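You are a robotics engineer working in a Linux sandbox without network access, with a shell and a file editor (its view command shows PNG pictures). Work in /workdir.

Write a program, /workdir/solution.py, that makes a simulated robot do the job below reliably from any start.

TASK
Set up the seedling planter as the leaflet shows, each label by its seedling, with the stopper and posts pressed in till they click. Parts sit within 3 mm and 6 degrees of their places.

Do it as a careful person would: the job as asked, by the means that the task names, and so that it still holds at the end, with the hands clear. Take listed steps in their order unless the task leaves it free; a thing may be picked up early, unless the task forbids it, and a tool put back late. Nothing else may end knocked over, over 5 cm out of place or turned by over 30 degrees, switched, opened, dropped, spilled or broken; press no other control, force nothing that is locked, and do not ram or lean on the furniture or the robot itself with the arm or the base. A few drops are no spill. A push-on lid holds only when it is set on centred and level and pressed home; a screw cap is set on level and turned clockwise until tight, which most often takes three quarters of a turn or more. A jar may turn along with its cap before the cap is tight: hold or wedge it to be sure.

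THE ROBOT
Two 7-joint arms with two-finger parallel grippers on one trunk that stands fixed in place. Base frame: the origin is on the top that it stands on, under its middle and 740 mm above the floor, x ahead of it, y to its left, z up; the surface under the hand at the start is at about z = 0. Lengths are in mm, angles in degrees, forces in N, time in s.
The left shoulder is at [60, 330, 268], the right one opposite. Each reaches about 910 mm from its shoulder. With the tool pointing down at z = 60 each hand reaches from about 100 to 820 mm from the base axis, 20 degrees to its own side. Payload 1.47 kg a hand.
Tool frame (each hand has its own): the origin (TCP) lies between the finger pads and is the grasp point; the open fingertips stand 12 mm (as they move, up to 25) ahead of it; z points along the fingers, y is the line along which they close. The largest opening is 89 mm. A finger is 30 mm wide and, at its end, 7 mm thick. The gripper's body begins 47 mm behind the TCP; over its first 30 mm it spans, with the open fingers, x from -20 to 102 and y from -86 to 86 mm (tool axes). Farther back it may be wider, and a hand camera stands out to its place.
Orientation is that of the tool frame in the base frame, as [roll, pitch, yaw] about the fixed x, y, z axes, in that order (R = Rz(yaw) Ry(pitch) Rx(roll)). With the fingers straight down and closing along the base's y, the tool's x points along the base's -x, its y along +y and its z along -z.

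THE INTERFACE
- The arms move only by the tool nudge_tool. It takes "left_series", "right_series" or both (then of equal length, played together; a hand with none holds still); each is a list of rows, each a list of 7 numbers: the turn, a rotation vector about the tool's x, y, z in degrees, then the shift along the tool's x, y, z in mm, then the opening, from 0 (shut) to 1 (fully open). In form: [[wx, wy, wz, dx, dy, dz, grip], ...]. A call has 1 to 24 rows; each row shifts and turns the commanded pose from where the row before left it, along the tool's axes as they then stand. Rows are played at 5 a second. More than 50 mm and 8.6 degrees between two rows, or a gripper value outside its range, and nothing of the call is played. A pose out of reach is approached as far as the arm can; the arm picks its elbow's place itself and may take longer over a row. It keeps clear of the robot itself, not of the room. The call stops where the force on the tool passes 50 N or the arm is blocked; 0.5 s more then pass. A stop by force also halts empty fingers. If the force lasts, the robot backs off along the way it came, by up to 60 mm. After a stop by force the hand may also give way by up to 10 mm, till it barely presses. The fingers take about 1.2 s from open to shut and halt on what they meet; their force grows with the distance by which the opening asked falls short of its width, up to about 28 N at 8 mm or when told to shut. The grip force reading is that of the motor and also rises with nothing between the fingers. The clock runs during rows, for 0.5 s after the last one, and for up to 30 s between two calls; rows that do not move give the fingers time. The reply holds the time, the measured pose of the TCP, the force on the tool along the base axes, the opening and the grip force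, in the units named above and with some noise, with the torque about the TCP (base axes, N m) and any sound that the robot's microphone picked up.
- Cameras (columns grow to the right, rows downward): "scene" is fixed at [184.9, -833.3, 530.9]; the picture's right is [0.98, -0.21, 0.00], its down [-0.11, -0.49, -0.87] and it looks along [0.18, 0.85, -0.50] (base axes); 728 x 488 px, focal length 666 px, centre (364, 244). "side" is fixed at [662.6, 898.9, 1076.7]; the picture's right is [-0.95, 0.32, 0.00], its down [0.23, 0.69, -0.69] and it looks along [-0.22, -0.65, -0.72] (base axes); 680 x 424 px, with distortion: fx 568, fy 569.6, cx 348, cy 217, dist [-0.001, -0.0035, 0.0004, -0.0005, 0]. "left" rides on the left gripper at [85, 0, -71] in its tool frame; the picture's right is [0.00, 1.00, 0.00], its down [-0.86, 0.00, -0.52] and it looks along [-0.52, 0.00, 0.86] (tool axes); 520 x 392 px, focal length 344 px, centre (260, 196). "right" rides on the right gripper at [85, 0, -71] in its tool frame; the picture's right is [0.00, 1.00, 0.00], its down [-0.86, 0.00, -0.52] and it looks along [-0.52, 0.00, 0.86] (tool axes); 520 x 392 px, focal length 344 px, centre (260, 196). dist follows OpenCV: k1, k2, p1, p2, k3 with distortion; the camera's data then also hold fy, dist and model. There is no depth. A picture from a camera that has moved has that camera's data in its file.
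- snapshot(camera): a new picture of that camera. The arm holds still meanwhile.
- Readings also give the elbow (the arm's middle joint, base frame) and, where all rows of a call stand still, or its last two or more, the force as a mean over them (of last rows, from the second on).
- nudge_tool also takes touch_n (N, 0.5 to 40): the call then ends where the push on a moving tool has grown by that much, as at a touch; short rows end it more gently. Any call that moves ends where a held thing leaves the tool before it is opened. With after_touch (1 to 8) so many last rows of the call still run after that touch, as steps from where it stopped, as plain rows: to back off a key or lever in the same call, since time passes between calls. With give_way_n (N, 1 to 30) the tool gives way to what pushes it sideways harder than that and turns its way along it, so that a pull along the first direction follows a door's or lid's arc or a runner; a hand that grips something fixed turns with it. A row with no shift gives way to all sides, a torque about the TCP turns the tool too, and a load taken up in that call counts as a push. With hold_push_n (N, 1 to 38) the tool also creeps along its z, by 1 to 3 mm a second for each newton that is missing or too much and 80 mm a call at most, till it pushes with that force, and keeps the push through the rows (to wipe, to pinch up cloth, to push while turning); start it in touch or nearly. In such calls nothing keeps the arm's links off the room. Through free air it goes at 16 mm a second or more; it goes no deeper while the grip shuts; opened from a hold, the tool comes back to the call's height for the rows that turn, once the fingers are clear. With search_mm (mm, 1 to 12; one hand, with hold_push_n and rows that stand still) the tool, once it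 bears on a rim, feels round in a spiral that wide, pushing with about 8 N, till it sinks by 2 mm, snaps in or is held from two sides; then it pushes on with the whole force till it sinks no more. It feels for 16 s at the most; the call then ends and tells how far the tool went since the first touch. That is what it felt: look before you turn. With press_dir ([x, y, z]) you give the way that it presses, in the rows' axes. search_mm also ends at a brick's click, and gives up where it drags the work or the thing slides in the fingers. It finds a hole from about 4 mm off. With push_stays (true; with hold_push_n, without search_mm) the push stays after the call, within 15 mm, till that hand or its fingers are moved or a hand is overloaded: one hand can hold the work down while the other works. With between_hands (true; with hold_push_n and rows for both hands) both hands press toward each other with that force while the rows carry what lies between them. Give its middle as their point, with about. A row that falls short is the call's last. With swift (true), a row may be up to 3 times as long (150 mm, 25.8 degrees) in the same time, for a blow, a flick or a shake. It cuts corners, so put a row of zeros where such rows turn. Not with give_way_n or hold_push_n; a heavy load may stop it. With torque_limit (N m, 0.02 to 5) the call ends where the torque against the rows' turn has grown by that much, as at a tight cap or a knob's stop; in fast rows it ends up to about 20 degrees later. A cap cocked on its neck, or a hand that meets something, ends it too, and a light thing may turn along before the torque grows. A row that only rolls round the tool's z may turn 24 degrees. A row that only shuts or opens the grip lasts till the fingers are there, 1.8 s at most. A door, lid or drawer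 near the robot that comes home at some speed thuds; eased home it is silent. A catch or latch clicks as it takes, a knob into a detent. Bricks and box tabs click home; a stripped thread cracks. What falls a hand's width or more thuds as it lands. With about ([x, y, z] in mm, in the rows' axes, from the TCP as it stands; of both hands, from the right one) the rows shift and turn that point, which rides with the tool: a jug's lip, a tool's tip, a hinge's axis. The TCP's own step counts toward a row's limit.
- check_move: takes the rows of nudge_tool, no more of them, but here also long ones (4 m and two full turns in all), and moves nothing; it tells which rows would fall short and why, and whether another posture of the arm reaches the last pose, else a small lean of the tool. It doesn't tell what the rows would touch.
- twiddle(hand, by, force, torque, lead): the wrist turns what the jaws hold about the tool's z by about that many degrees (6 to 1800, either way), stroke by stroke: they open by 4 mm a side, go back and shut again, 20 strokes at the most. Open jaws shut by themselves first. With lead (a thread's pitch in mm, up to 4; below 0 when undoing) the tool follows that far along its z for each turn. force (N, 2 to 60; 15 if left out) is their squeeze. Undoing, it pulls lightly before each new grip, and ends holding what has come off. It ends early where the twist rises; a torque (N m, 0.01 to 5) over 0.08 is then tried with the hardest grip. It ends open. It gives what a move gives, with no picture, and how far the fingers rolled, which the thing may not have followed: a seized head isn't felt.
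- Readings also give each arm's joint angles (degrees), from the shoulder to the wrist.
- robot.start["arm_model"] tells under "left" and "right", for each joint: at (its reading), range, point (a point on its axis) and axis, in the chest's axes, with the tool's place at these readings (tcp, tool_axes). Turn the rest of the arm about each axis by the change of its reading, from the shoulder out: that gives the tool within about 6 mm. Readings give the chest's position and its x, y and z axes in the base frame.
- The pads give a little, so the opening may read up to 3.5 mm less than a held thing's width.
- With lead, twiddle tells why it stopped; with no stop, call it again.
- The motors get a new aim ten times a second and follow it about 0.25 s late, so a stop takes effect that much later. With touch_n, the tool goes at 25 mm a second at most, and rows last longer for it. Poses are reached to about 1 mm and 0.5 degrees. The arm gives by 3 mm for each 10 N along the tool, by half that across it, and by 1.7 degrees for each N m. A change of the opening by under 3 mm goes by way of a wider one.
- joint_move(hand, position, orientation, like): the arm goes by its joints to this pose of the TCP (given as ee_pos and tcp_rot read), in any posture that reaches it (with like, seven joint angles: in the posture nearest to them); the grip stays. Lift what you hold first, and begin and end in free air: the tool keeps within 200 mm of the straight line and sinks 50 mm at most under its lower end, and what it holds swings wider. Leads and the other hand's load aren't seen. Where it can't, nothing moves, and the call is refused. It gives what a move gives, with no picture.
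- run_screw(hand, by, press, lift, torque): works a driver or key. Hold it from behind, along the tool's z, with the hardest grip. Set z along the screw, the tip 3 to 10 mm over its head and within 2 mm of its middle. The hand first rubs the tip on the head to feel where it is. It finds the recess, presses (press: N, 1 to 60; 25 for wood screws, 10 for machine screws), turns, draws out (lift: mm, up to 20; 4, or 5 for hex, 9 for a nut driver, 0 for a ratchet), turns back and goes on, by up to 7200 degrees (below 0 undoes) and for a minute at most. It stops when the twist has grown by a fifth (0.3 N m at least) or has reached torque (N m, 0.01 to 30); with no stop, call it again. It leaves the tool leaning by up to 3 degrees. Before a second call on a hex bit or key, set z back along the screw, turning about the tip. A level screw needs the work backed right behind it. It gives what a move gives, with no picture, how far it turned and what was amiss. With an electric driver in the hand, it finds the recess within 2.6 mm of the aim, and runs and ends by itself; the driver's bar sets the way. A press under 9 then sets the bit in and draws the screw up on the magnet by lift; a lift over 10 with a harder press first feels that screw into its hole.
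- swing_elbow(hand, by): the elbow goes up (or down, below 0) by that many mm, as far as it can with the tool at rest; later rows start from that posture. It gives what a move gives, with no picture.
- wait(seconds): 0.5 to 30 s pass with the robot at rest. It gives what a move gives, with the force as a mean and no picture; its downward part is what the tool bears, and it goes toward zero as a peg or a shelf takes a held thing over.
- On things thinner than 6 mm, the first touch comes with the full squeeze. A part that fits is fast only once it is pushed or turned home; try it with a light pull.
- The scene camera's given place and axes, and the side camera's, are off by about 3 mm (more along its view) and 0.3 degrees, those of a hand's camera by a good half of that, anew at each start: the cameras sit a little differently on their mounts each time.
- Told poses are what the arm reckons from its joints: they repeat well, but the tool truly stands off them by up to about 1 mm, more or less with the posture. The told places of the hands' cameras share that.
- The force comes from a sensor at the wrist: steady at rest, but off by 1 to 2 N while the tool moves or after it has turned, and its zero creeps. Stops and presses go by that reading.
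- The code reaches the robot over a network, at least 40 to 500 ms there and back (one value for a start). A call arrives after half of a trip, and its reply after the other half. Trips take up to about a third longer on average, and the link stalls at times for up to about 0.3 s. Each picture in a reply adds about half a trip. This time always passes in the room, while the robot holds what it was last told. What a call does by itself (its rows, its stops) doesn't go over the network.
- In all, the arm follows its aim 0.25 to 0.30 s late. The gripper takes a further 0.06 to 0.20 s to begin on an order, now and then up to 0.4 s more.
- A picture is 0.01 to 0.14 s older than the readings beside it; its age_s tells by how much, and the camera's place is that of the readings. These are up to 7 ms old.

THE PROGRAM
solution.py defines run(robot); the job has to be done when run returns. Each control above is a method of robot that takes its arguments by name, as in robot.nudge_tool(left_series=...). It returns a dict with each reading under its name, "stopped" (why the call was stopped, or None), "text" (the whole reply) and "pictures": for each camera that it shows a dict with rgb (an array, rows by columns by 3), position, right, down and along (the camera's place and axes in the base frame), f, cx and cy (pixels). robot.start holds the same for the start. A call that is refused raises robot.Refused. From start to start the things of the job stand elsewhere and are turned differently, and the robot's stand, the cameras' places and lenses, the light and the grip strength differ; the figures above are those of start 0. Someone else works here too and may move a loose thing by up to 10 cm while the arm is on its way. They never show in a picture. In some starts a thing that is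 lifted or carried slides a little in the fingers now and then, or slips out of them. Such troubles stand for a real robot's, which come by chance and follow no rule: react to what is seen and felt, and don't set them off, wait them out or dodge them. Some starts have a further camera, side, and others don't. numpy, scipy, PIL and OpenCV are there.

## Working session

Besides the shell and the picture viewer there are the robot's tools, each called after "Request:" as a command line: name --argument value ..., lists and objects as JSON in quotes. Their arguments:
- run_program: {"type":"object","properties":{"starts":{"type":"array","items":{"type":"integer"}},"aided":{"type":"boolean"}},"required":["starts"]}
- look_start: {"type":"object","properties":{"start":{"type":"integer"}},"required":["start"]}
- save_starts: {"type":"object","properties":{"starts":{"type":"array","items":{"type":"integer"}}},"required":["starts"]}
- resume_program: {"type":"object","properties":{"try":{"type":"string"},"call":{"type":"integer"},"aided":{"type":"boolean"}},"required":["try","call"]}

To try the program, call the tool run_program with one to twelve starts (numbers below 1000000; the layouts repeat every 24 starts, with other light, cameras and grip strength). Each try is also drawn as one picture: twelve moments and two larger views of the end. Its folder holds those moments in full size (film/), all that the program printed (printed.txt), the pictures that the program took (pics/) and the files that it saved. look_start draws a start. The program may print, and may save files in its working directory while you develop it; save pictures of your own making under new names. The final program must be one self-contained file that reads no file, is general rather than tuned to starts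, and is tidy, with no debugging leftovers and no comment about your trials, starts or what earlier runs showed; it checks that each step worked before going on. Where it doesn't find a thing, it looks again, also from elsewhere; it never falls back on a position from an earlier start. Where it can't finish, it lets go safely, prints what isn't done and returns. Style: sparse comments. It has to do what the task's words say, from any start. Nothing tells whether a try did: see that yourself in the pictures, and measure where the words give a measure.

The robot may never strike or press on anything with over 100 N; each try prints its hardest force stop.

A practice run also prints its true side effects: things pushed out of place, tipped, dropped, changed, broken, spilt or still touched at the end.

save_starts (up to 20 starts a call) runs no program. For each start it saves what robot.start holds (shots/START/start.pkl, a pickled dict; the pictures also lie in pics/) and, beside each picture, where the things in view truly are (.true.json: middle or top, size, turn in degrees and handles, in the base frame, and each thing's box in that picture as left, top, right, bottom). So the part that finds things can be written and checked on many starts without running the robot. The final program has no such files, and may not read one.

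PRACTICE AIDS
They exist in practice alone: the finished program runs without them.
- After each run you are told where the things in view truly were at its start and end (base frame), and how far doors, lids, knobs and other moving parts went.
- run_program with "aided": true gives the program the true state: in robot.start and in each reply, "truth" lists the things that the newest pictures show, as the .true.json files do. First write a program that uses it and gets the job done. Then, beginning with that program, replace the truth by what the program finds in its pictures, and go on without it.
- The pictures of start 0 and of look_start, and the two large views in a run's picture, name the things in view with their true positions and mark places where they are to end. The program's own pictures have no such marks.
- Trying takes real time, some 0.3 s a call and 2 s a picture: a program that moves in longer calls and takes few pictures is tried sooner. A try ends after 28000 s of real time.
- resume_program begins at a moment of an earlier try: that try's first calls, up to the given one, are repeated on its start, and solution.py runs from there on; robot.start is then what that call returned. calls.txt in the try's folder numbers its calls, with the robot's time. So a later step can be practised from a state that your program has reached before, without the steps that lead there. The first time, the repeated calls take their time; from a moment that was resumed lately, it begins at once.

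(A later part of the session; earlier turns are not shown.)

```bash
cd /workdir && cat src/30_parts.py src/40_seeing.py
```

```text
# ---------------------------------------------------------------- the kit

ALONG_PIECE = np.linspace(0.07, 0.93, 7)


def line(start, end, girth=0.0):
    """An edge as short pieces of points (x, y, z, girth); with a girth, the outline of a rod about it."""
    start, end = np.array([*start, girth]), np.array([*end, girth])
    count = int(np.ceil(np.sqrt(length(end - start) / 3)))
    return start + (end - start) * (np.arange(count)[:, None] + ALONG_PIECE)[..., None] / count


def rod(radius, low, high):
    return np.vstack([line((0, 0, low), (0, 0, high), side * radius) for side in (1, -1)])


def ring(radius, z, x=0.0, y=0.0):
    count = 8 if radius < 7 else 12 if radius < 15 else 16
    angle = (np.arange(count)[:, None] + ALONG_PIECE) * 2 * np.pi / count
    return np.stack([x + radius * np.cos(angle), y + radius * np.sin(angle), z + 0 * angle, 0 * angle], -1)


def oblong(half_x, half_y, z, x=0.0, y=0.0, corner=0.0):
    a, b = half_x - corner, half_y - corner
    return np.vstack([line((x - a, y + side * half_y, z), (x + a, y + side * half_y, z)) for side in (1, -1)]
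                     + [line((x + side * half_x, y - b, z), (x + side * half_x, y + b, z)) for side in (1, -1)])


Grip = collections.namedtuple("Grip", "tool width cost")


def grips_from_above(z, width, xs=(0,), y=0, yaws=(0,)):
    """Tool poses in a part's frame with the fingertips at z; a leaning finger gets as deep with its lower corner."""
    grips = []
    for pitch, x, yaw in itertools.product((0, -15, 15, -30, 30), xs, yaws):
        corner = -15 * np.sign(pitch)
        lean = pointing_down([corner * (1 - abs(pitch) / 50), 0, 0], 0, pitch)
        tool = upright(x, y, z, yaw) @ lean @ shift(-corner, 0, -fingertip(width))
        grips.append(Grip(tool, width, abs(pitch) / 2 + abs(x) / 3))
    return grips


def rolled(angle, grips):
    return [grip._replace(tool=turn(x=angle) @ grip.tool) for grip in grips]


def grips_from_below(z, width, xs=(0,), y=0, yaws=(0,)):
    return rolled(180, grips_from_above(-z, width, xs, -y, yaws))


def grips_across(zs, width, reach, pitches=(-90, 90), yaws=(0,)):
    """Tool poses whose fingertips cross the part's axis at the heights zs and reach that far beyond it."""
    return [Grip(pointing_down([0, 0, z], yaw, pitch) @ shift(z=reach - fingertip(width)), width, 6 * (pitch > 0))
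            for z, pitch, yaw in itertools.product(zs, pitches, yaws)]


def grips_by_the_ends(height, reach):
    return [Grip(shift(z=height / 2) @ turn(x=side) @ shift(x, 0, reach - fingertip(height)), height, 5 + abs(x))
            for side in (90, -90) for x in (0, -10, 10)]


class Kind:
    """A part's shape, with its origin under its middle.

    body: the solids that show its colour; turns: how it may be turned in its seat; depth: how far it goes into it;
    rests: the tilts at which it lies still. It is set with grips, passed to the other hand with handles, and got
    out of a tight spot with holds.
    """

    def __init__(self, solids, edges, body=None, turns=(0,), depth=0.0, rests=(0,), grips=(), handles=(), holds=()):
        self.solids, self.edges, self.body = solids, edges and np.vstack(edges), body or solids
        self.turns, self.depth, self.rests = turns, depth, rests
        self.grips, self.handles, self.holds = grips, handles, [*grips, *handles, *holds]
        self.round = len(turns) > 2
        self.points = np.vstack([solid.points(20) for solid in solids])
        self.height = self.points[:, 2].max()
        self.middle = UP * self.height / 2
        self.radius = length(self.points - self.middle).max()

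    def resting(self, attitude):
        """The pose, turned like attitude, that stands on the origin."""
        pose = shift(*-apply(attitude, self.middle)) @ attitude
        return shift(z=-apply(pose, self.points)[:, 2].min()) @ pose

    def visible_edges(self, pose, view, solids):
        eye = apply(inverse(pose), place_of(view.pose))
        toward, girth = eye * [1, 1, 0] / length(eye[:2]), self.edges[..., 3:]
        near = np.minimum(abs(girth) / length(eye[:2]), 1)
        outward = abs(girth) * near * toward + girth * np.sqrt(1 - near ** 2) * np.cross(UP, toward)
        pieces = self.edges[..., :3] + outward
        probes = pieces[:, ::3]
        seen = view.sees(apply(pose, probes), solids) & (near[:, ::3, 0] < 0.7)
        for solid in self.solids:
            seen &= ~solid.hides(probes + 2 * unit(eye - probes), eye, -0.2)
        return apply(pose, pieces[seen.all(1)])


ANY_WAY, EITHER_WAY, ALL_ROUND = range(0, 360, 15), (0, 180), range(-180, 180, 30)
BEDS = {"basil": -97, "radish": -22, "squash": 53}
ENDS, OFF_CENTRE = (157, -157), (-45, 45)

TROUGH = Kind(
    [*(block(142, 2, 0, 65, y=y) for y in (-53, 53)), *(block(15, 58, 0, 76, x) for x in ENDS)],
    [*(oblong(15, 58, 76, x, corner=5) for x in ENDS), *(ring(5.05, 75.4, x) for x in ENDS),
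     *(line((-140, y, z), (140, y, z)) for y, z in ((-55, 0.8), (55, 0.8), (-56, 65), (56, 65)))],
    body=[block(142, 55, 0, 65), *(block(15, 58, 0, 76, x) for x in ENDS)])
DECK = Kind(
    [block(141, 50, 0, 10), block(125, 7, 10, 22, y=-38)],
    [oblong(141, 50, 9.9, corner=5), oblong(140.5, 49.5, 0.5, corner=5), oblong(125, 7, 22, y=-38, corner=3),
     *(ring(8.7, z, 114, 12) for z in (0, 9.5)), *(ring(22.25, z, x, 12) for x in BEDS.values() for z in (0, 9.5)),
     *(oblong(5.15, 2.1, 21.7, x, -38) for x in BEDS.values())],
    body=[block(141, 50, 0, 10)], depth=18, rests=(0, 188),
    grips=grips_from_above(11.5, 14, (0, -25, 25), -38, EITHER_WAY),
    handles=grips_from_below(8.5, 45.5, [BEDS["radish"]], -27.25, EITHER_WAY)
    + rolled(90, grips_from_above(25, 22, OFF_CENTRE, 11, EITHER_WAY))
    + rolled(-90, grips_from_above(25, 10, [15], -5, EITHER_WAY)),
    holds=grips_from_above(13, 14, (-80, -50, 50, 80), -38, EITHER_WAY))
STOPPER = Kind(
    [cylinder(8, 0, 9), cylinder(12.8, 9, 21), cylinder(11, 21, 23)],
    [ring(8, 1), ring(12.8, 9), ring(12.8, 21), ring(11, 23), rod(12.8, 9, 21), rod(8, 1, 9)],
    turns=ANY_WAY, depth=9, rests=(0, 180, 90), grips=grips_from_above(11, 26),
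    handles=grips_from_below(6.5, 16) + grips_across([-8], 16, 9), holds=grips_by_the_ends(23, 6))
CUP = Kind(
    [cylinder(18.5, 0, 3), cylinder(21.7, 3, 40), cylinder(26.35, 40, 52)],
    [ring(26.3, 52), ring(26.35, 40.2), ring(18.4, 52), ring(21.7, 3), rod(26.35, 40, 52), rod(21.7, 3, 40)],
    turns=ANY_WAY, depth=40, rests=(0, 180, 83), grips=grips_from_above(42, 52),
    handles=grips_from_below(25, 43) + grips_across([18], 43, 14),
    holds=grips_across([46], 52, 7, ALL_ROUND) + grips_by_the_ends(52, 5))
SEEDLING = Kind(
    [cylinder(15.8, 0, 65), cylinder(15.8, 76, 87)],
    [ring(15.7, 65), ring(14.3, 65.5), ring(15.3, 1), rod(15.75, 1, 65)],
    body=[cylinder(15.8, 0, 65)], turns=ANY_WAY, depth=48, rests=(0, 90), grips=grips_from_above(50.5, 32),
    handles=grips_across([24], 32, 12) + grips_from_below(20, 32),
    holds=grips_across((10, 32, 55), 32, 7, ALL_ROUND) + grips_across([32], 32, 3))
LABEL = Kind(
    [block(5, 2, 0, 11), block(20, 2, 11, 37)],
    [oblong(19.9, 2, 36.7), oblong(19.8, 2, 11), oblong(4.9, 1.9, 0),
     *(line((x, y, 11), (x, y, 37)) for x in (-19.8, 19.8) for y in (-2, 2)),
     *(line((x, y, 0), (x, y, 11)) for x in (-4.9, 4.9) for y in (-1.9, 1.9))],
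    depth=11, rests=(90, -90), grips=grips_from_above(17, 4, yaws=EITHER_WAY),
    handles=grips_across([21], 40, 0, yaws=(90, -90)) + grips_from_below(11, 4, yaws=EITHER_WAY),
    holds=grips_across([24], 4, -6, ALL_ROUND, EITHER_WAY) + grips_across((12, 24, 36), 40, 0, ALL_ROUND, (90, -90))
    + [Grip(turn(z=yaw) @ grip.tool, 37, 5) for grip in grips_by_the_ends(37, 0) for yaw in EITHER_WAY])
POST = Kind(
    [cylinder(4.9, 0, 12), cylinder(7.9, 12, 162), cylinder(4.9, 162, 174)],
    [rod(7.9, 12, 162), ring(7.9, 12), ring(7.9, 162), ring(3.7, 174), rod(4.9, 162, 173), ring(4.9, 1),
     rod(4.9, 1, 12)],
    turns=ANY_WAY, depth=12, rests=(90,), grips=grips_from_above(130, 16),
    handles=grips_across((95, 70), 16, 6.5) + grips_from_below(44, 16),
    holds=grips_across((25, 55, 87, 119, 149), 16, 4, ALL_ROUND))
BAR = Kind(
    [block(135, 18, 0, 2.5), block(172, 22, 2.5, 18.5)],
    [*(oblong(172, 22, z, corner=10) for z in (2.9, 18.1)), *(ring(5.05, z, x) for x in ENDS for z in (2.5, 18.5)),
     *(oblong(125, 1.5, 18.9, y=y) for y in (-12, -4, 4, 12))],
    turns=EITHER_WAY, depth=12, rests=(0, 180, 90), grips=grips_from_above(4, 44, (0, -25, 25), yaws=EITHER_WAY),
    handles=grips_from_below(16, 44, OFF_CENTRE, 0, EITHER_WAY)
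    + rolled(90, grips_from_above(11, 16, OFF_CENTRE, 10.5, EITHER_WAY)),
    holds=grips_from_above(6, 44, (-75, -50, 50, 75), yaws=EITHER_WAY))
LABEL_HOLDER = Kind([block(110, 20, 0, 18)], [oblong(110, 20, z, corner=5) for z in (0, 18)], turns=EITHER_WAY)
POST_HOLDER = Kind([block(90, 30, 0, 20)], [*(oblong(90, 30, z, corner=5) for z in (0, 20)), ring(9.3, 19.6, -65)])
LEAFLET = Kind(
    [Solid([-210, 0, -4], [210, 325, 0], pose=shift(0, -96, 3) @ turn(x=54)), block(205, 88, 0, 20, y=8),
     block(205, 60, 0, 96, y=36)],
    [*(line((-210, y, z), (210, y, z)) for y, z in ((-96, 3), (95, 266))),
     *(line((x, -96, 3), (x, 95, 266)) for x in (-210, 210))])
CLICKING, WIDE = (STOPPER, POST), (DECK, BAR)


class Thing:
    """One part; its pose is kept against its host: the thing or the hand that carries it."""

    def __init__(self, name, kind, colour, base=None, seat=None):
        self.name, self.kind, self.colour = name, kind, colour
        self.base, self.seat = base, seat
        self.host = self.local = self.taken_from = None
        self.fallen = False

    @property
    def pose(self):
        return self.local if self.host is None else self.host.pose @ self.local

    @pose.setter
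    def pose(self, pose):
        self.local = pose if self.host is None else inverse(self.host.pose) @ pose

    @property
    def goal(self):
        return self.base.pose @ self.seat

    def rest_on(self, host):
        pose, self.host = self.pose, host
        self.pose = pose

    def carries(self, other):
        return other.host is self or (isinstance(other.host, Thing) and self.carries(other.host))

    def solids(self):
        return [solid.at(self.pose) for solid in self.kind.solids]

    def is_seated(self):
        kind, off = self.kind, inverse(self.goal) @ self.pose
        aside, high = apply(off, kind.middle)[:2], (apply(off, kind.points) - kind.points)[:, 2]
        turned = abs(wrap(yaw_of(off) - np.array(kind.turns))).min()
        return length(aside) < 3 and abs(high).max() < 3 and tilt_of(off) < 5 and turned < 8


def solids_of(things):
    return [solid for thing in things for solid in thing.solids()]
# ---------------------------------------------------------------- pictures

class Camera:
    """A hand's camera: its mount, the table's tint in its pictures, and the table's height as its arm reckons."""

    def __init__(self):
        self.mount, self.tint, self.table = CAMERA_MOUNT, np.ones(3), 0.0

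    def calibrate(self, views, middle):
        self.tint = np.median([view.grey / view.grey[1] for view in views], 0)
        self.mount, self.table = fit_mount(views, middle)
        for view in views:
            view.tool[2, 3] -= self.table


class View:
    """A picture from a hand's camera, with the tool's pose at that moment."""

    def __init__(self, picture, tool, camera, gap):
        self.rgb = np.asarray(picture["rgb"], np.float32)
        self.focal, self.centre = picture["f"], np.array([picture["cx"], picture["cy"]]) - 0.5
        self.size = np.array(self.rgb.shape[1::-1])
        self.tool, self.camera = shift(*place_of(tool)), camera
        axes = np.array([picture["right"], picture["down"], picture["along"]]).T
        self.tool[:3, :3] = Rotation.from_matrix(axes).as_matrix() @ CAMERA_MOUNT[:3, :3].T
        self.screens = [finger.at(self.tool) for finger in finger_solids(gap)]
        some = self.rgb[::4, ::4].reshape(-1, 3)
        greys = some[(some.min(1) > 0.6 * some.max(1)) & (some.max(1) > 55)]
        self.grey = 1.07 * np.percentile(greys if len(greys) else some + 1, 35, axis=0)

    @property
    def pose(self):
        return self.tool @ self.camera.mount

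    def project(self, points):
        pose = self.pose
        local = (points - pose[:3, 3]) @ pose[:3, :3]
        return local[..., :2] / np.maximum(local[..., 2:], 1e-3) * self.focal + self.centre

    def rays(self, pixels):
        return np.concatenate([(pixels - self.centre) / self.focal, np.ones_like(pixels[..., :1])], -1)

    def sees(self, points, solids=(), border=4):
        pixels, eye = self.project(points), place_of(self.pose)
        seen = ((pixels > border) & (pixels < self.size - 1 - border)).all(-1)
        for solid in [*solids, *self.screens]:
            seen[seen] = ~solid.hides(points[seen], eye)
        return seen


def sample(image, pixels):
    flat = np.clip(pixels, -9, 9999).astype(np.float32).reshape(len(pixels), -1, 2)
    values = cv2.remap(image, flat, None, cv2.INTER_CUBIC, borderMode=cv2.BORDER_REPLICATE)
    return values.reshape(pixels.shape[:-1] + image.shape[2:])


def table_matches(views, middle):
    """Spots of the table's grain that two views show: both views' numbers and both pixels."""
    axis, half, reach = np.arange(-380, 380, 1.2), 15, 8
    ground = plane(axis + middle[0], axis + middle[1], 0)
    grains, usable = [], []
    for view in views:
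        seen = sample(view.rgb, view.project(ground)).clip(0)
        grey, smooth = np.log(seen.mean(2) + 10), cv2.blur(seen, (3, 3))
        grains.append(cv2.GaussianBlur(grey, (0, 0), 1) - cv2.GaussianBlur(grey, (0, 0), 4))
        plain = (smooth.min(2) > 0.6 * smooth.max(2)) & (smooth.max(2) > 30) & view.sees(ground)
        plain &= view.pose[2, 3] > 0.55 * length(ground - place_of(view.pose))
        usable.append(cv2.erode(plain.astype(np.uint8), np.ones((41, 41)), borderValue=0))
    matches = []
    for row, column in itertools.product(range(30, len(axis) - 30, 24), repeat=2):
        spot = ground[row, column]
        showing = sorted((i for i, mask in enumerate(usable) if mask[row, column]),
                         key=lambda i: length(place_of(views[i].pose) - spot))
        for other in showing[1:]:
            patch, field = (grains[i][row - r:row + r + 1, column - r:column + r + 1]
                            for i, r in ((showing[0], half), (other, half + reach)))
            likeness = cv2.matchTemplate(field, patch, cv2.TM_CCOEFF_NORMED)
            _, best, _, (u, v) = cv2.minMaxLoc(likeness)
            if best < 0.8 or min(u, v) == 0 or max(u, v) == 2 * reach:
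                continue
            (a, b, c), (d, _, f), (g, h, i) = likeness[v - 1:v + 2, u - 1:u + 2]
            skew = (c + g - a - i) / 4
            bend = np.array([[2 * best - d - f, skew], [skew, 2 * best - b - h]])
            if np.linalg.eigvalsh(bend)[0] > 0.08:
                step = (np.linalg.solve(bend, [(f - d) / 2, (h - b) / 2]) + [u - reach, v - reach]) * 1.2
                pixels = *views[showing[0]].project(spot), *views[other].project(spot + [*step, 0])
                matches.append([showing[0], other, *pixels])
    return np.array(matches).reshape(-1, 6)


def fit_mount(views, middle):
    """The camera's mount, and the table's height, with which the views agree on the table's grain."""
    matches = table_matches(views, middle)
    numbers, rays = matches[:, :2].astype(int), views[0].rays(matches[:, 2:].reshape(-1, 2, 2))
    spread = np.r_[2, 2, 3, 0.2, 0.2, 0.2, 1, [0.25, 0.25, 0.25, 0.03, 0.03, 0.03] * len(views)]

    def misfit(scaled):
        change = scaled * spread
        poses = np.array([view.tool @ CAMERA_MOUNT @ nudged(change[:6] + own)
                          for view, own in zip(views, change[7:].reshape(-1, 6))])[numbers]
        ways = (poses[..., :3, :3] @ rays[..., None])[..., 0]
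        spots = poses[..., :2, 3] + ways[..., :2] * (change[6] - poses[..., 2:3, 3]) / ways[..., 2:]
        apart = (spots[:, 0] - spots[:, 1]).ravel() / 0.15
        return np.r_[apart / (1 + (apart / softness) ** 2) ** 0.4, scaled]

    found = np.zeros(len(spread))
    for softness in (20, 2):
        found = least_squares(misfit, found, max_nfev=30).x
    return CAMERA_MOUNT @ nudged(found[:6] * spread[:6]), found[6] * spread[6]


class Fit(collections.namedtuple("Fit", "pose found shown")):
    """A fitted pose, with the number of edge pieces that were found and of those that should show."""

    @property
    def share(self):
        return self.found / max(self.shown, 1)


def edge_profiles(view, pieces, reach):
    """How sharply the colour changes across each piece of edge, every half pixel out to reach."""
    pixels = view.project(pieces)
    across = unit(np.gradient(pixels, axis=1))[..., ::-1] * [1, -1]
    offsets = np.arange(-2 * reach - 1, 2 * reach + 2) / 2
    colours = sample(view.rgb, pixels[:, :, None] + across[:, :, None] * offsets[:, None])
    change = colours[:, :, 2:] - colours[:, :, :-2]
    change = 3 * change - 2 * change.mean(-1, keepdims=True)
    steady = np.maximum(length(change.mean(1)) - 0.5 * length(change.std(1)), 0)
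    return steady / (colours.mean((1, 2, 3))[:, None] + 40), across


def fit_edges(kind, pose, views, spread, solids=(), frame=None):
    """Moves a pose until the kind's edges lie on those in the views.

    spread: how far off the pose may be, along and about the axes of frame.
    """
    frame = shift(*apply(pose, kind.middle)) if frame is None else frame
    spread, rest = np.array(spread, float), inverse(frame) @ pose
    dice, state = np.random.default_rng(0), np.zeros(6)
    for rough in (True, False, False):
        now = frame @ nudged(state * spread) @ rest
        moves = frame @ nudged((state + 0.01 * np.eye(6)) * spread) @ rest @ inverse(now)
        reach = 45 if rough else 6
        strengths, slopes, scales = [], [], []
        for view in views:
            pieces = kind.visible_edges(now, view, solids)
            if len(pieces):
                strength, across = edge_profiles(view, pieces, reach)
                pixels = view.project(pieces)
                strengths.append(strength)
                slopes.append(np.stack([((view.project(apply(move, pieces)) - pixels) * across).sum(-1).mean(1) / 0.01
                                        for move in moves], 1))
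                scales.append(view.focal / length(pieces[:, 0] - place_of(view.pose)))
        if not strengths:
            return Fit(pose, 0, 0)
        strength, slope, scale = np.vstack(strengths).astype(np.float32), np.vstack(slopes), np.concatenate(scales)
        rows, offsets = np.arange(len(slope)), np.arange(-2 * reach, 2 * reach + 1) / 2
        step = np.zeros(6)
        if rough:
            trials, width = dice.normal(size=(2500, 6)), max(np.median(length(slope)), 1.0)
            evidence = strength / (strength + 0.12)
            for scatter in (0.25, 0.12, 0.06, 0.03, 0.015):
                blurred = cv2.GaussianBlur(evidence, (0, 1), max(1.2 * scatter * width, 1.0))
                columns = np.rint(2 * (trials @ slope.T + reach)).astype(int).clip(0, 4 * reach)
                best = trials[np.argsort(0.15 * (trials ** 2).sum(1) - blurred[rows, columns].sum(1))[:40]]
                trials = np.vstack([best, best.repeat(25, 0) + scatter * dice.normal(size=(1000, 6))])
            step = best[0]
        before, after = np.roll(strength, 1, 1), np.roll(strength, -1, 1)
        peak = (strength > before) & (strength >= after) & (strength > 0.04) & (abs(offsets) < reach)
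        places = offsets + np.where(peak, (after - before) / (4 * (2 * strength - before - after) + 1e-9), 0)
        noise = np.hypot(0.25, 0.1 * scale)
        for window in (4, 3, 2.5, 2.5, 2.5):
            off = (places - (slope @ step)[:, None]) / (window * noise[:, None])
            trust = peak * strength / (strength + 0.1) / (1 + off ** 2) ** 2
            chosen = trust.argmax(1)
            weighted = slope.T * trust[rows, chosen] / (2 * noise) ** 2
            step = np.linalg.solve(weighted @ slope + np.eye(6), weighted @ places[rows, chosen] - state)
        state = state + step
    found = (peak & (strength > 0.1) & (abs(places - (slope @ step)[:, None]) < 2.5 * noise[:, None])).any(1)
    return Fit(frame @ nudged(state * spread) @ rest, found.sum(), len(found))
```

```bash
cd /workdir && cat src/50_finding.py src/55_fallen.py
```

```text
# ---------------------------------------------------------------- finding things

# Log of red over green, of green over blue and of brightness, against the table's: none, full, full, none.
COLOURS = {"white": [(-0.25, -0.15, 0.02, 0.1), (-0.3, -0.2, 0.02, 0.12), (0.05, 0.45, 8, 9)],
           "black": [(-0.3, -0.2, 0.12, 0.22), (-0.35, -0.22, 0.12, 0.25), (-9, -8, -0.7, -0.2)],
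           "metal": [(-0.25, -0.15, 0.08, 0.16), (-0.3, -0.2, 0.08, 0.18), (-1.3, -0.8, 8, 9)],
           "wood": [(0.02, 0.07, 0.28, 0.38), (0.1, 0.18, 0.5, 0.62), (-1.6, -1.0, 8, 9)],
           "clay": [(-0.1, 0.38, 8, 9), (0.08, 0.16, 0.6, 0.9), (-9, -8, 8, 9)],
           "blue": [(-9, -8, -0.16, -0.08), (-9, -8, -0.3, -0.2), (-9, -8, 8, 9)],
           "basil": [(-9, -8, -0.12, -0.04), (0.1, 0.25, 8, 9), (-9, -8, 8, 9)],
           "radish": [(0.1, 0.2, 0.6, 0.8), (-0.45, -0.3, 0.02, 0.1), (-1.6, -1.0, 8, 9)],
           "squash": [(-0.08, 0.0, 0.3, 0.42), (0.45, 0.62, 8, 9), (-1.6, -1.0, 8, 9)]}
KINDRED_COLOURS = {"wood", "clay"}, {"white", "metal"}
CELL = 3.0


def texture(light):
    """How far the picture runs in one direction, as along a rod, and how rough it is against the table's grain."""
    dy, dx = np.gradient(light)
    xx, xy, yy = (cv2.GaussianBlur(product, (0, 0), 2.2) for product in (dx * dx, dx * dy, dy * dy))
    directed = np.hypot(xx - yy, 2 * xy)
    rough = np.sqrt(abs(xx + yy - directed))
    return directed / (xx + yy + 1e-9), rough / (np.percentile(rough, 60) + 1e-9)


def colour_map(view, colour):
    light = np.log(cv2.GaussianBlur(view.rgb, (0, 0), 0.8) / (view.camera.tint * view.grey[1]) + 0.04)
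    features = light[..., 0] - light[..., 1], light[..., 1] - light[..., 2], light.max(2)
    likeness = np.prod([np.interp(f, ramp, (0, 1, 1, 0)) for f, ramp in zip(features, COLOURS[colour])], 0)
    if colour == "metal":
        directed, rough = texture(light.mean(2))
        likeness *= np.interp(directed, (0.4, 0.75), (0, 1)) * np.interp(rough, (0.6, 1.1), (1, 0))
    return likeness.astype(np.float32)


def paint(image, pixels, value):
    cv2.fillConvexPoly(image, cv2.convexHull(np.rint(pixels).astype(np.int32)), value)


def uncovered(view, solids):
    free = np.ones(view.rgb.shape[:2], np.float32)
    for solid in [*solids, *view.screens]:
        points = solid.points(100)
        points = points[apply(inverse(view.pose), points)[:, 2] > 15]
        if len(points) > 2:
            paint(free, view.project(points), 0)
    return cv2.erode(free, np.ones((5, 5)))


def template(kind, pose, levels):
    """For each level, weights on the cells inside the posed kind and, negative, on those just outside its outline."""
    rim = max(3, int(np.sqrt(kind.radius * np.ptp(levels)) / 12))
    half = int(kind.radius / CELL) + rim + 2
    axis = np.arange(-half, half + 1) * CELL
    gaps = np.array([np.min([solid.at(pose).distance(plane(axis, axis, z)) for solid in kind.body], 0) for z in levels])
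    plan = np.zeros(gaps.shape[1:], np.uint8)
    for solid in kind.body:
        paint(plan, solid.at(pose).corners()[:, :2] / CELL + half, 1)
    inside, outside = gaps < 1, (cv2.dilate(plan, None, iterations=rim) > plan) & (gaps < rim * CELL + 16)
    return inside / inside.sum() - outside / outside.sum()


def likely_poses(thing, tilt, views, area, covered):
    """Poses within an area (two corners) at which the thing's colour fills its shape and ends there; the best first."""
    kind = thing.kind
    xs, ys = (np.arange(low, high, CELL) for low, high in zip(*area))
    rest = kind.resting(turn(x=tilt))
    levels = np.ptp(apply(rest, kind.points)[:, 2]) * np.array([0.06, 0.35, 0.65])
    sums = np.zeros((len(levels), len(ys), len(xs), 2))
    for view in views:
        free = uncovered(view, covered)
        both = np.dstack([colour_map(view, thing.colour) * free, free])
        for total, z in zip(sums, levels):
            points = plane(xs, ys, z)
            weight = np.interp(length(points - place_of(view.pose)), (500, 900), (1, 0.05))
            pixels = view.project(points).clip(-9, 9999).astype(np.float32)
            total += cv2.remap(both, pixels, None, cv2.INTER_LINEAR) * weight[..., None]
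    layers = ((sums[..., 0] + 0.05) / (sums[..., 1] + 0.2)).astype(np.float32)
    count = 1 if kind.round and tilt % 180 == 0 else 4 * int(np.clip(kind.radius / 9, 6, 18))
    yaws = np.linspace(0, 360, count, endpoint=False)
    if kind is LEAFLET:
        yaws = yaws[abs(yaws - 270) < 60]
    elif not tilt:
        yaws = yaws[yaws < 180]
    scores = np.array([sum(cv2.filter2D(layer, -1, weights)
                           for layer, weights in zip(layers, template(kind, turn(z=yaw) @ rest, levels)))
                       for yaw in yaws])
    best = scores.max(0)
    peaks = np.argwhere((best == cv2.dilate(best, None, iterations=4 + int(kind.radius / 20))) & (best > 0.15))
    return [(best[row, column], upright(xs[column], ys[row], 0, yaws[scores[:, row, column].argmax()]) @ rest)
            for row, column in sorted(peaks, key=lambda peak: -best[tuple(peak)])[:6]]


def look_alikes(thing, others):
    """The solids that could be taken for the thing by their colour."""
    alike = [other for other in others
             if other.kind is LEAFLET or {other.colour, thing.colour} in ({thing.colour}, *KINDRED_COLOURS)]
    return STAND + solids_of(alike) + [solid.at(other.pose) for other in alike for solid in other.kind.body]


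def search_standing(thing, views, area, others):
    """The pose on the table, out of those that the colours suggest, whose edges show best, with a score for it."""
    kind, best = thing.kind, (0.0, None)
    solids = solids_of(others) + [solid.at(other.pose) for other in others for solid in other.kind.body[:1]]
    loose = 3 + kind.radius * np.sqrt(kind.height) / 150
    for tilt in kind.rests if kind in (STOPPER, CUP) else (0,):
        for fill, rough in likely_poses(thing, tilt, views, area, look_alikes(thing, others)):
            if fill + 0.95 < best[0]:
                break
            middle, near = shift(*apply(rough, kind.middle)), clearest(views, kind, rough, solids)
            for angle in (0, 180) if tilt % 180 or kind in (DECK, POST_HOLDER) else (0,):
                fit = Fit(middle @ turn(z=angle) @ inverse(middle) @ rough, 0, 0)
                for spread in (loose, loose / 3):
                    fit = fit_edges(kind, fit.pose, near, standing_spread(kind, spread), solids)
                is_free = clearance(apply(fit.pose, [kind.middle]), 0, solids) > -3
                if fit.found >= 8 and fill + fit.share > best[0] and is_free:
                    best = fill + fit.share, fit.pose
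    return best


def clearest(views, kind, pose, solids):
    worth = [len(kind.visible_edges(pose, view, solids)) / length(place_of(view.pose - pose)) for view in views]
    return [views[i] for i in np.argsort(worth)[:-6:-1]]


def standing_spread(kind, sideways):
    return sideways, sideways, 0.4, 0.1, 0.1, np.degrees(sideways / kind.radius)


def colour_share(colour, points, views, solids):
    """How much of the colour the views show at the points; None if they are hidden."""
    seen = [(view, points[view.sees(points, solids)]) for view in views]
    values = [sample(colour_map(view, colour), view.project(shown)) for view, shown in seen if len(shown)]
    return np.concatenate(values).mean() if values else None


def plate_is_in_front(pose, views, solids):
    """Whether the name plate is on the -y wall of a trough at this pose; None if neither wall shows."""
    votes = []
    for side in (-1, 1):
        facing = [view for view in views if side * (inverse(pose) @ view.pose)[1, 3] > 55 + 0.3 * view.pose[2, 3]]
        middle, beside = (colour_share("clay", apply(pose, grid(xs, [56 * side], (27, 31, 35))), facing, solids)
                          for xs in (range(-45, 46, 5), (-110, -95, -80, 80, 95, 110)))
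        if middle is not None and beside is not None:
            votes.append(side * (middle - 0.5 * beside))
    return sum(votes) > 0 if abs(sum(votes)) > 0.2 else None
# ---------------------------------------------------------------- finding a part that lies anyhow

PATCHES = 250


def skin(solids, margin):
    """Patches of the surface that lies margin outside the solids: their middles, and their normals times area."""
    def gap(points):
        return np.min([solid.distance(points) for solid in solids], 0) - margin

    corners = np.vstack([solid.corners() for solid in solids])
    low, high, count = corners.min(0) - margin - 1, corners.max(0) + margin + 1, 200000
    points = np.random.default_rng(0).uniform(low, high, (count, 3))
    points, area = points[abs(gap(points)) < 0.5], np.prod(high - low) / count
    normals = unit(np.stack([gap(points + step) - gap(points) for step in 0.01 * np.eye(3)], 1))
    spacing = np.sqrt(area * len(points) / PATCHES)
    _, patch = np.unique(np.rint(np.c_[points / spacing, 0.8 * normals]), axis=0, return_inverse=True)
    sums = np.zeros((patch.max() + 1, 7))
    np.add.at(sums, patch.ravel(), np.c_[points, normals, np.ones(len(points))])
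    return (sums[:, :3] / sums[:, 6:]).astype(np.float32), (sums[:, 3:6] * area).astype(np.float32)


class Silhouettes:
    """Rates poses of a thing by how well its colour fills their outline in the views, and ends there."""

    def __init__(self, thing, views, others):
        self.kind, self.views, self.maps = thing.kind, views, []
        corners = np.vstack([solid.corners() for solid in self.kind.body])
        self.size, self.middle = np.ptp(corners, axis=0), (corners.min(0) + corners.max(0)) / 2
        self.skins = [skin(self.kind.body, margin) for margin in (0, 3 + np.median(self.size) / 6)]
        self.area = length(self.skins[0][1]).sum()
        for view in views:
            free, scale = uncovered(view, look_alikes(thing, others)), view.focal / view.pose[2, 3]
            colour = colour_map(view, thing.colour)
            colour = cv2.morphologyEx(colour, cv2.MORPH_CLOSE, None, iterations=round(3 * scale))
            if thing.colour == "white":
                colour *= np.interp(texture(cv2.GaussianBlur(view.rgb.mean(2), (0, 0), 0.8))[1], (0.4, 0.75), (1, 0.2))
            blur = 0.45 * scale * np.sqrt(self.area / PATCHES)
            both = cv2.GaussianBlur(np.dstack([colour * free, free]), (0, 0), blur)
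            ahead = apply(view.pose, view.rays(plane(*(np.arange(0.5, n, 2) for n in view.size), 0)[..., :2]))
            depth = np.min([solid.met_at(ahead, place_of(view.pose)) for solid in STAND + solids_of(others)], 0)
            depth = cv2.resize(depth.clip(0, 2000), free.shape[::-1], interpolation=cv2.INTER_NEAREST)
            self.maps.append(np.dstack([both, depth]).astype(np.float32))

    def evidence(self, poses, points):
        """For each view: the colour at the posed points, how far it counts, and whether the points are unhidden."""
        for view, image in zip(self.views, self.maps):
            moves = (inverse(view.pose) @ poses).astype(np.float32)
            x, y, z = (moves[:, :3, :3] @ points.T + moves[:, :3, 3:]).transpose(1, 0, 2)
            u, v = (float(view.focal) * a / np.maximum(z, 1) + float(c) for a, c in zip((x, y), view.centre))
            colour, free, depth = cv2.split(cv2.remap(image, u, v, cv2.INTER_LINEAR))
            yield view, colour, free, z < depth + 3

    def fill(self, poses):
        sums = np.zeros((2, 3, len(poses)))
        for total, (points, areas) in zip(sums, self.skins):
            for view, colour, free, unhidden in self.evidence(poses, points):
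                sight = unit((inverse(poses) @ view.pose)[:, :3, 3] - self.middle).astype(np.float32)
                facing = (sight @ areas.T).clip(0)
                total += [(facing * part).sum(1) for part in (colour * unhidden, free * unhidden, colour)]
        (explained, shown, _), (_, _, around) = sums
        sunk = -(poses[:, 2, :3] @ self.kind.points.T).min(1) - poses[:, 2, 3]
        filled = (1.7 * explained - 0.7 * around) / (shown + 0.03 * len(self.views) * self.area)
        return filled - 0.05 * (sunk - 1).clip(0)

    def spots(self, area):
        """The points over an area (two corners) at which the views agree most on a patch of the colour."""
        axes = [np.arange(low, high, 7.0) for low, high in (*zip(*area), (3, 130 + self.kind.radius * 0.7))]
        floor = plane(axes[0], axes[1], 0)
        levels = np.array([shift(z=z) for z in axes[2]])
        votes = sum((2 * colour - free) * unhidden
                    for _, colour, free, unhidden in self.evidence(levels, floor.reshape(-1, 3).astype(np.float32)))
        votes = votes.reshape(len(levels), *floor.shape[:2]).clip(0)
        votes = gaussian_filter(votes, 0.7) - gaussian_filter(votes, np.median(self.size) / 7 + 1)
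        level, row, column = np.unravel_index(np.argsort(-votes.ravel())[:int(8 * self.kind.radius)], votes.shape)
        return floor[row, column] + axes[2][level, None] * UP

    def likely_poses(self, area):
        """Breeds poses from random ones; returns the best that differ from each other."""
        dice, count, centred = np.random.default_rng(0), 3000, shift(*-self.middle)
        lying = dice.random(count) < 0.5
        tilts = np.where(lying, dice.choice([0, *self.kind.rests], count), dice.uniform(0, 180, count))
        angles = np.c_[dice.uniform(0, 360, count), tilts, dice.uniform(0, 360, count) * (dice.random(count) < 0.6)]
        turns = Rotation.from_euler("ZXZ", angles, degrees=True).as_rotvec(degrees=True)
        poses = nudged(np.c_[dice.choice(self.spots(area), count), turns])
        spread = np.r_[self.size / 6 + 2, [600 / np.delete(self.size, axis).max() + 3 for axis in range(3)]]
        for kept, scatter in zip((80, 60, 50, 40, 30, 30, 20, 20, 20, 20), np.geomspace(1, 0.15, 10)):
            poses = poses[np.argsort(-self.fill(poses @ centred))[:kept]]
            changes = scatter * spread * dice.normal(size=(kept, 20, 6)) * (dice.random((kept, 20, 6)) < 0.5)
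            changes[:, 0] = 0
            brood = poses[:, None] @ nudged(changes.reshape(-1, 6)).reshape(kept, 20, 4, 4)
            poses = brood[np.arange(kept), self.fill(brood.reshape(-1, 4, 4) @ centred).reshape(kept, 20).argmax(1)]
        chosen = []
        for pose in poses[np.argsort(-self.fill(poses @ centred))]:
            if all(length(place_of(pose - other)) > 8 or abs(pose[:3, 2] @ other[:3, 2]) < 0.95 for other in chosen):
                chosen.append(pose)
        flips = [np.eye(4), turn(x=180)] + [turn(y=180), turn(z=180)] * (self.kind is DECK)
        flips += [shift(z=11) @ turn(x=180)] * (self.kind is LABEL)
        poses = [pose @ flip for pose in chosen[:5] for flip in flips]
        if np.ptp(self.size) < 5:
            poses += [upright(*place_of(chosen[0]), yaw) @ turn(x=tilt)
                      for tilt in self.kind.rests for yaw in range(0, 360, 20 if tilt % 180 else 360)]
        return [pose @ centred for pose in poses]


def search_fallen(thing, views, area, others, hunches, guesses=()):
    """The best of the poses that the colours suggest and of those given as hunches, with a score for it."""
    kind, solids, fits = thing.kind, solids_of(others), []
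    silhouettes = Silhouettes(thing, views, others)
    spread = np.r_[silhouettes.size / 50 + 1.5, [250 / np.delete(silhouettes.size, axis).max() for axis in range(3)]]
    for pose in [*hunches, *guesses, *silhouettes.likely_poses(area)]:
        for scale in (0.3, 0.2) if len(fits) < len(hunches) else (1, 0.4):
            fit = fit_edges(kind, pose, views, scale * spread, solids, pose @ shift(*kind.middle))
            pose = fit.pose
        fits.append(fit)
    poses, found, shown = map(np.array, zip(*fits))
    points = np.array([apply(pose, kind.points) for pose in poses])
    afloat = (clearance(points, 0, [TABLE, *STAND, *solids]) - 10).clip(0)
    fills = silhouettes.fill(poses) - 0.01 * afloat
    ranks = fills + (found - 0.35 * shown) / (found.max() + 10)
    firm = solids_of(other for other in others if kind not in (CUP, SEEDLING) or other.kind not in (DECK, CUP))
    ranks += 0.1 * np.where(np.arange(len(fits)) < len(hunches), 1, clearance(points[:, :, None], 0, firm, 0.0).mean(1))
    if kind is SEEDLING:
        leaves = grid((-6, 0, 6), (-6, 0, 6), (80, 83))
        ranks += [0.5 * (colour_share("basil", apply(pose, leaves), views, solids) or 0) for pose in poses]
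    best = ranks.argmax()
    pose = poses[best]
    if kind.round and 5 < tilt_of(pose) < 175:
        pose = pose @ turn(z=np.degrees(np.arctan2(pose[2, 1], pose[2, 0])))
    sunk = max(-apply(pose, kind.points)[:, 2].min(), 0)
    return fills[best] + found[best] / (shown[best] + 5) + 0.2 * (best < len(hunches)), shift(z=sunk) @ pose
```

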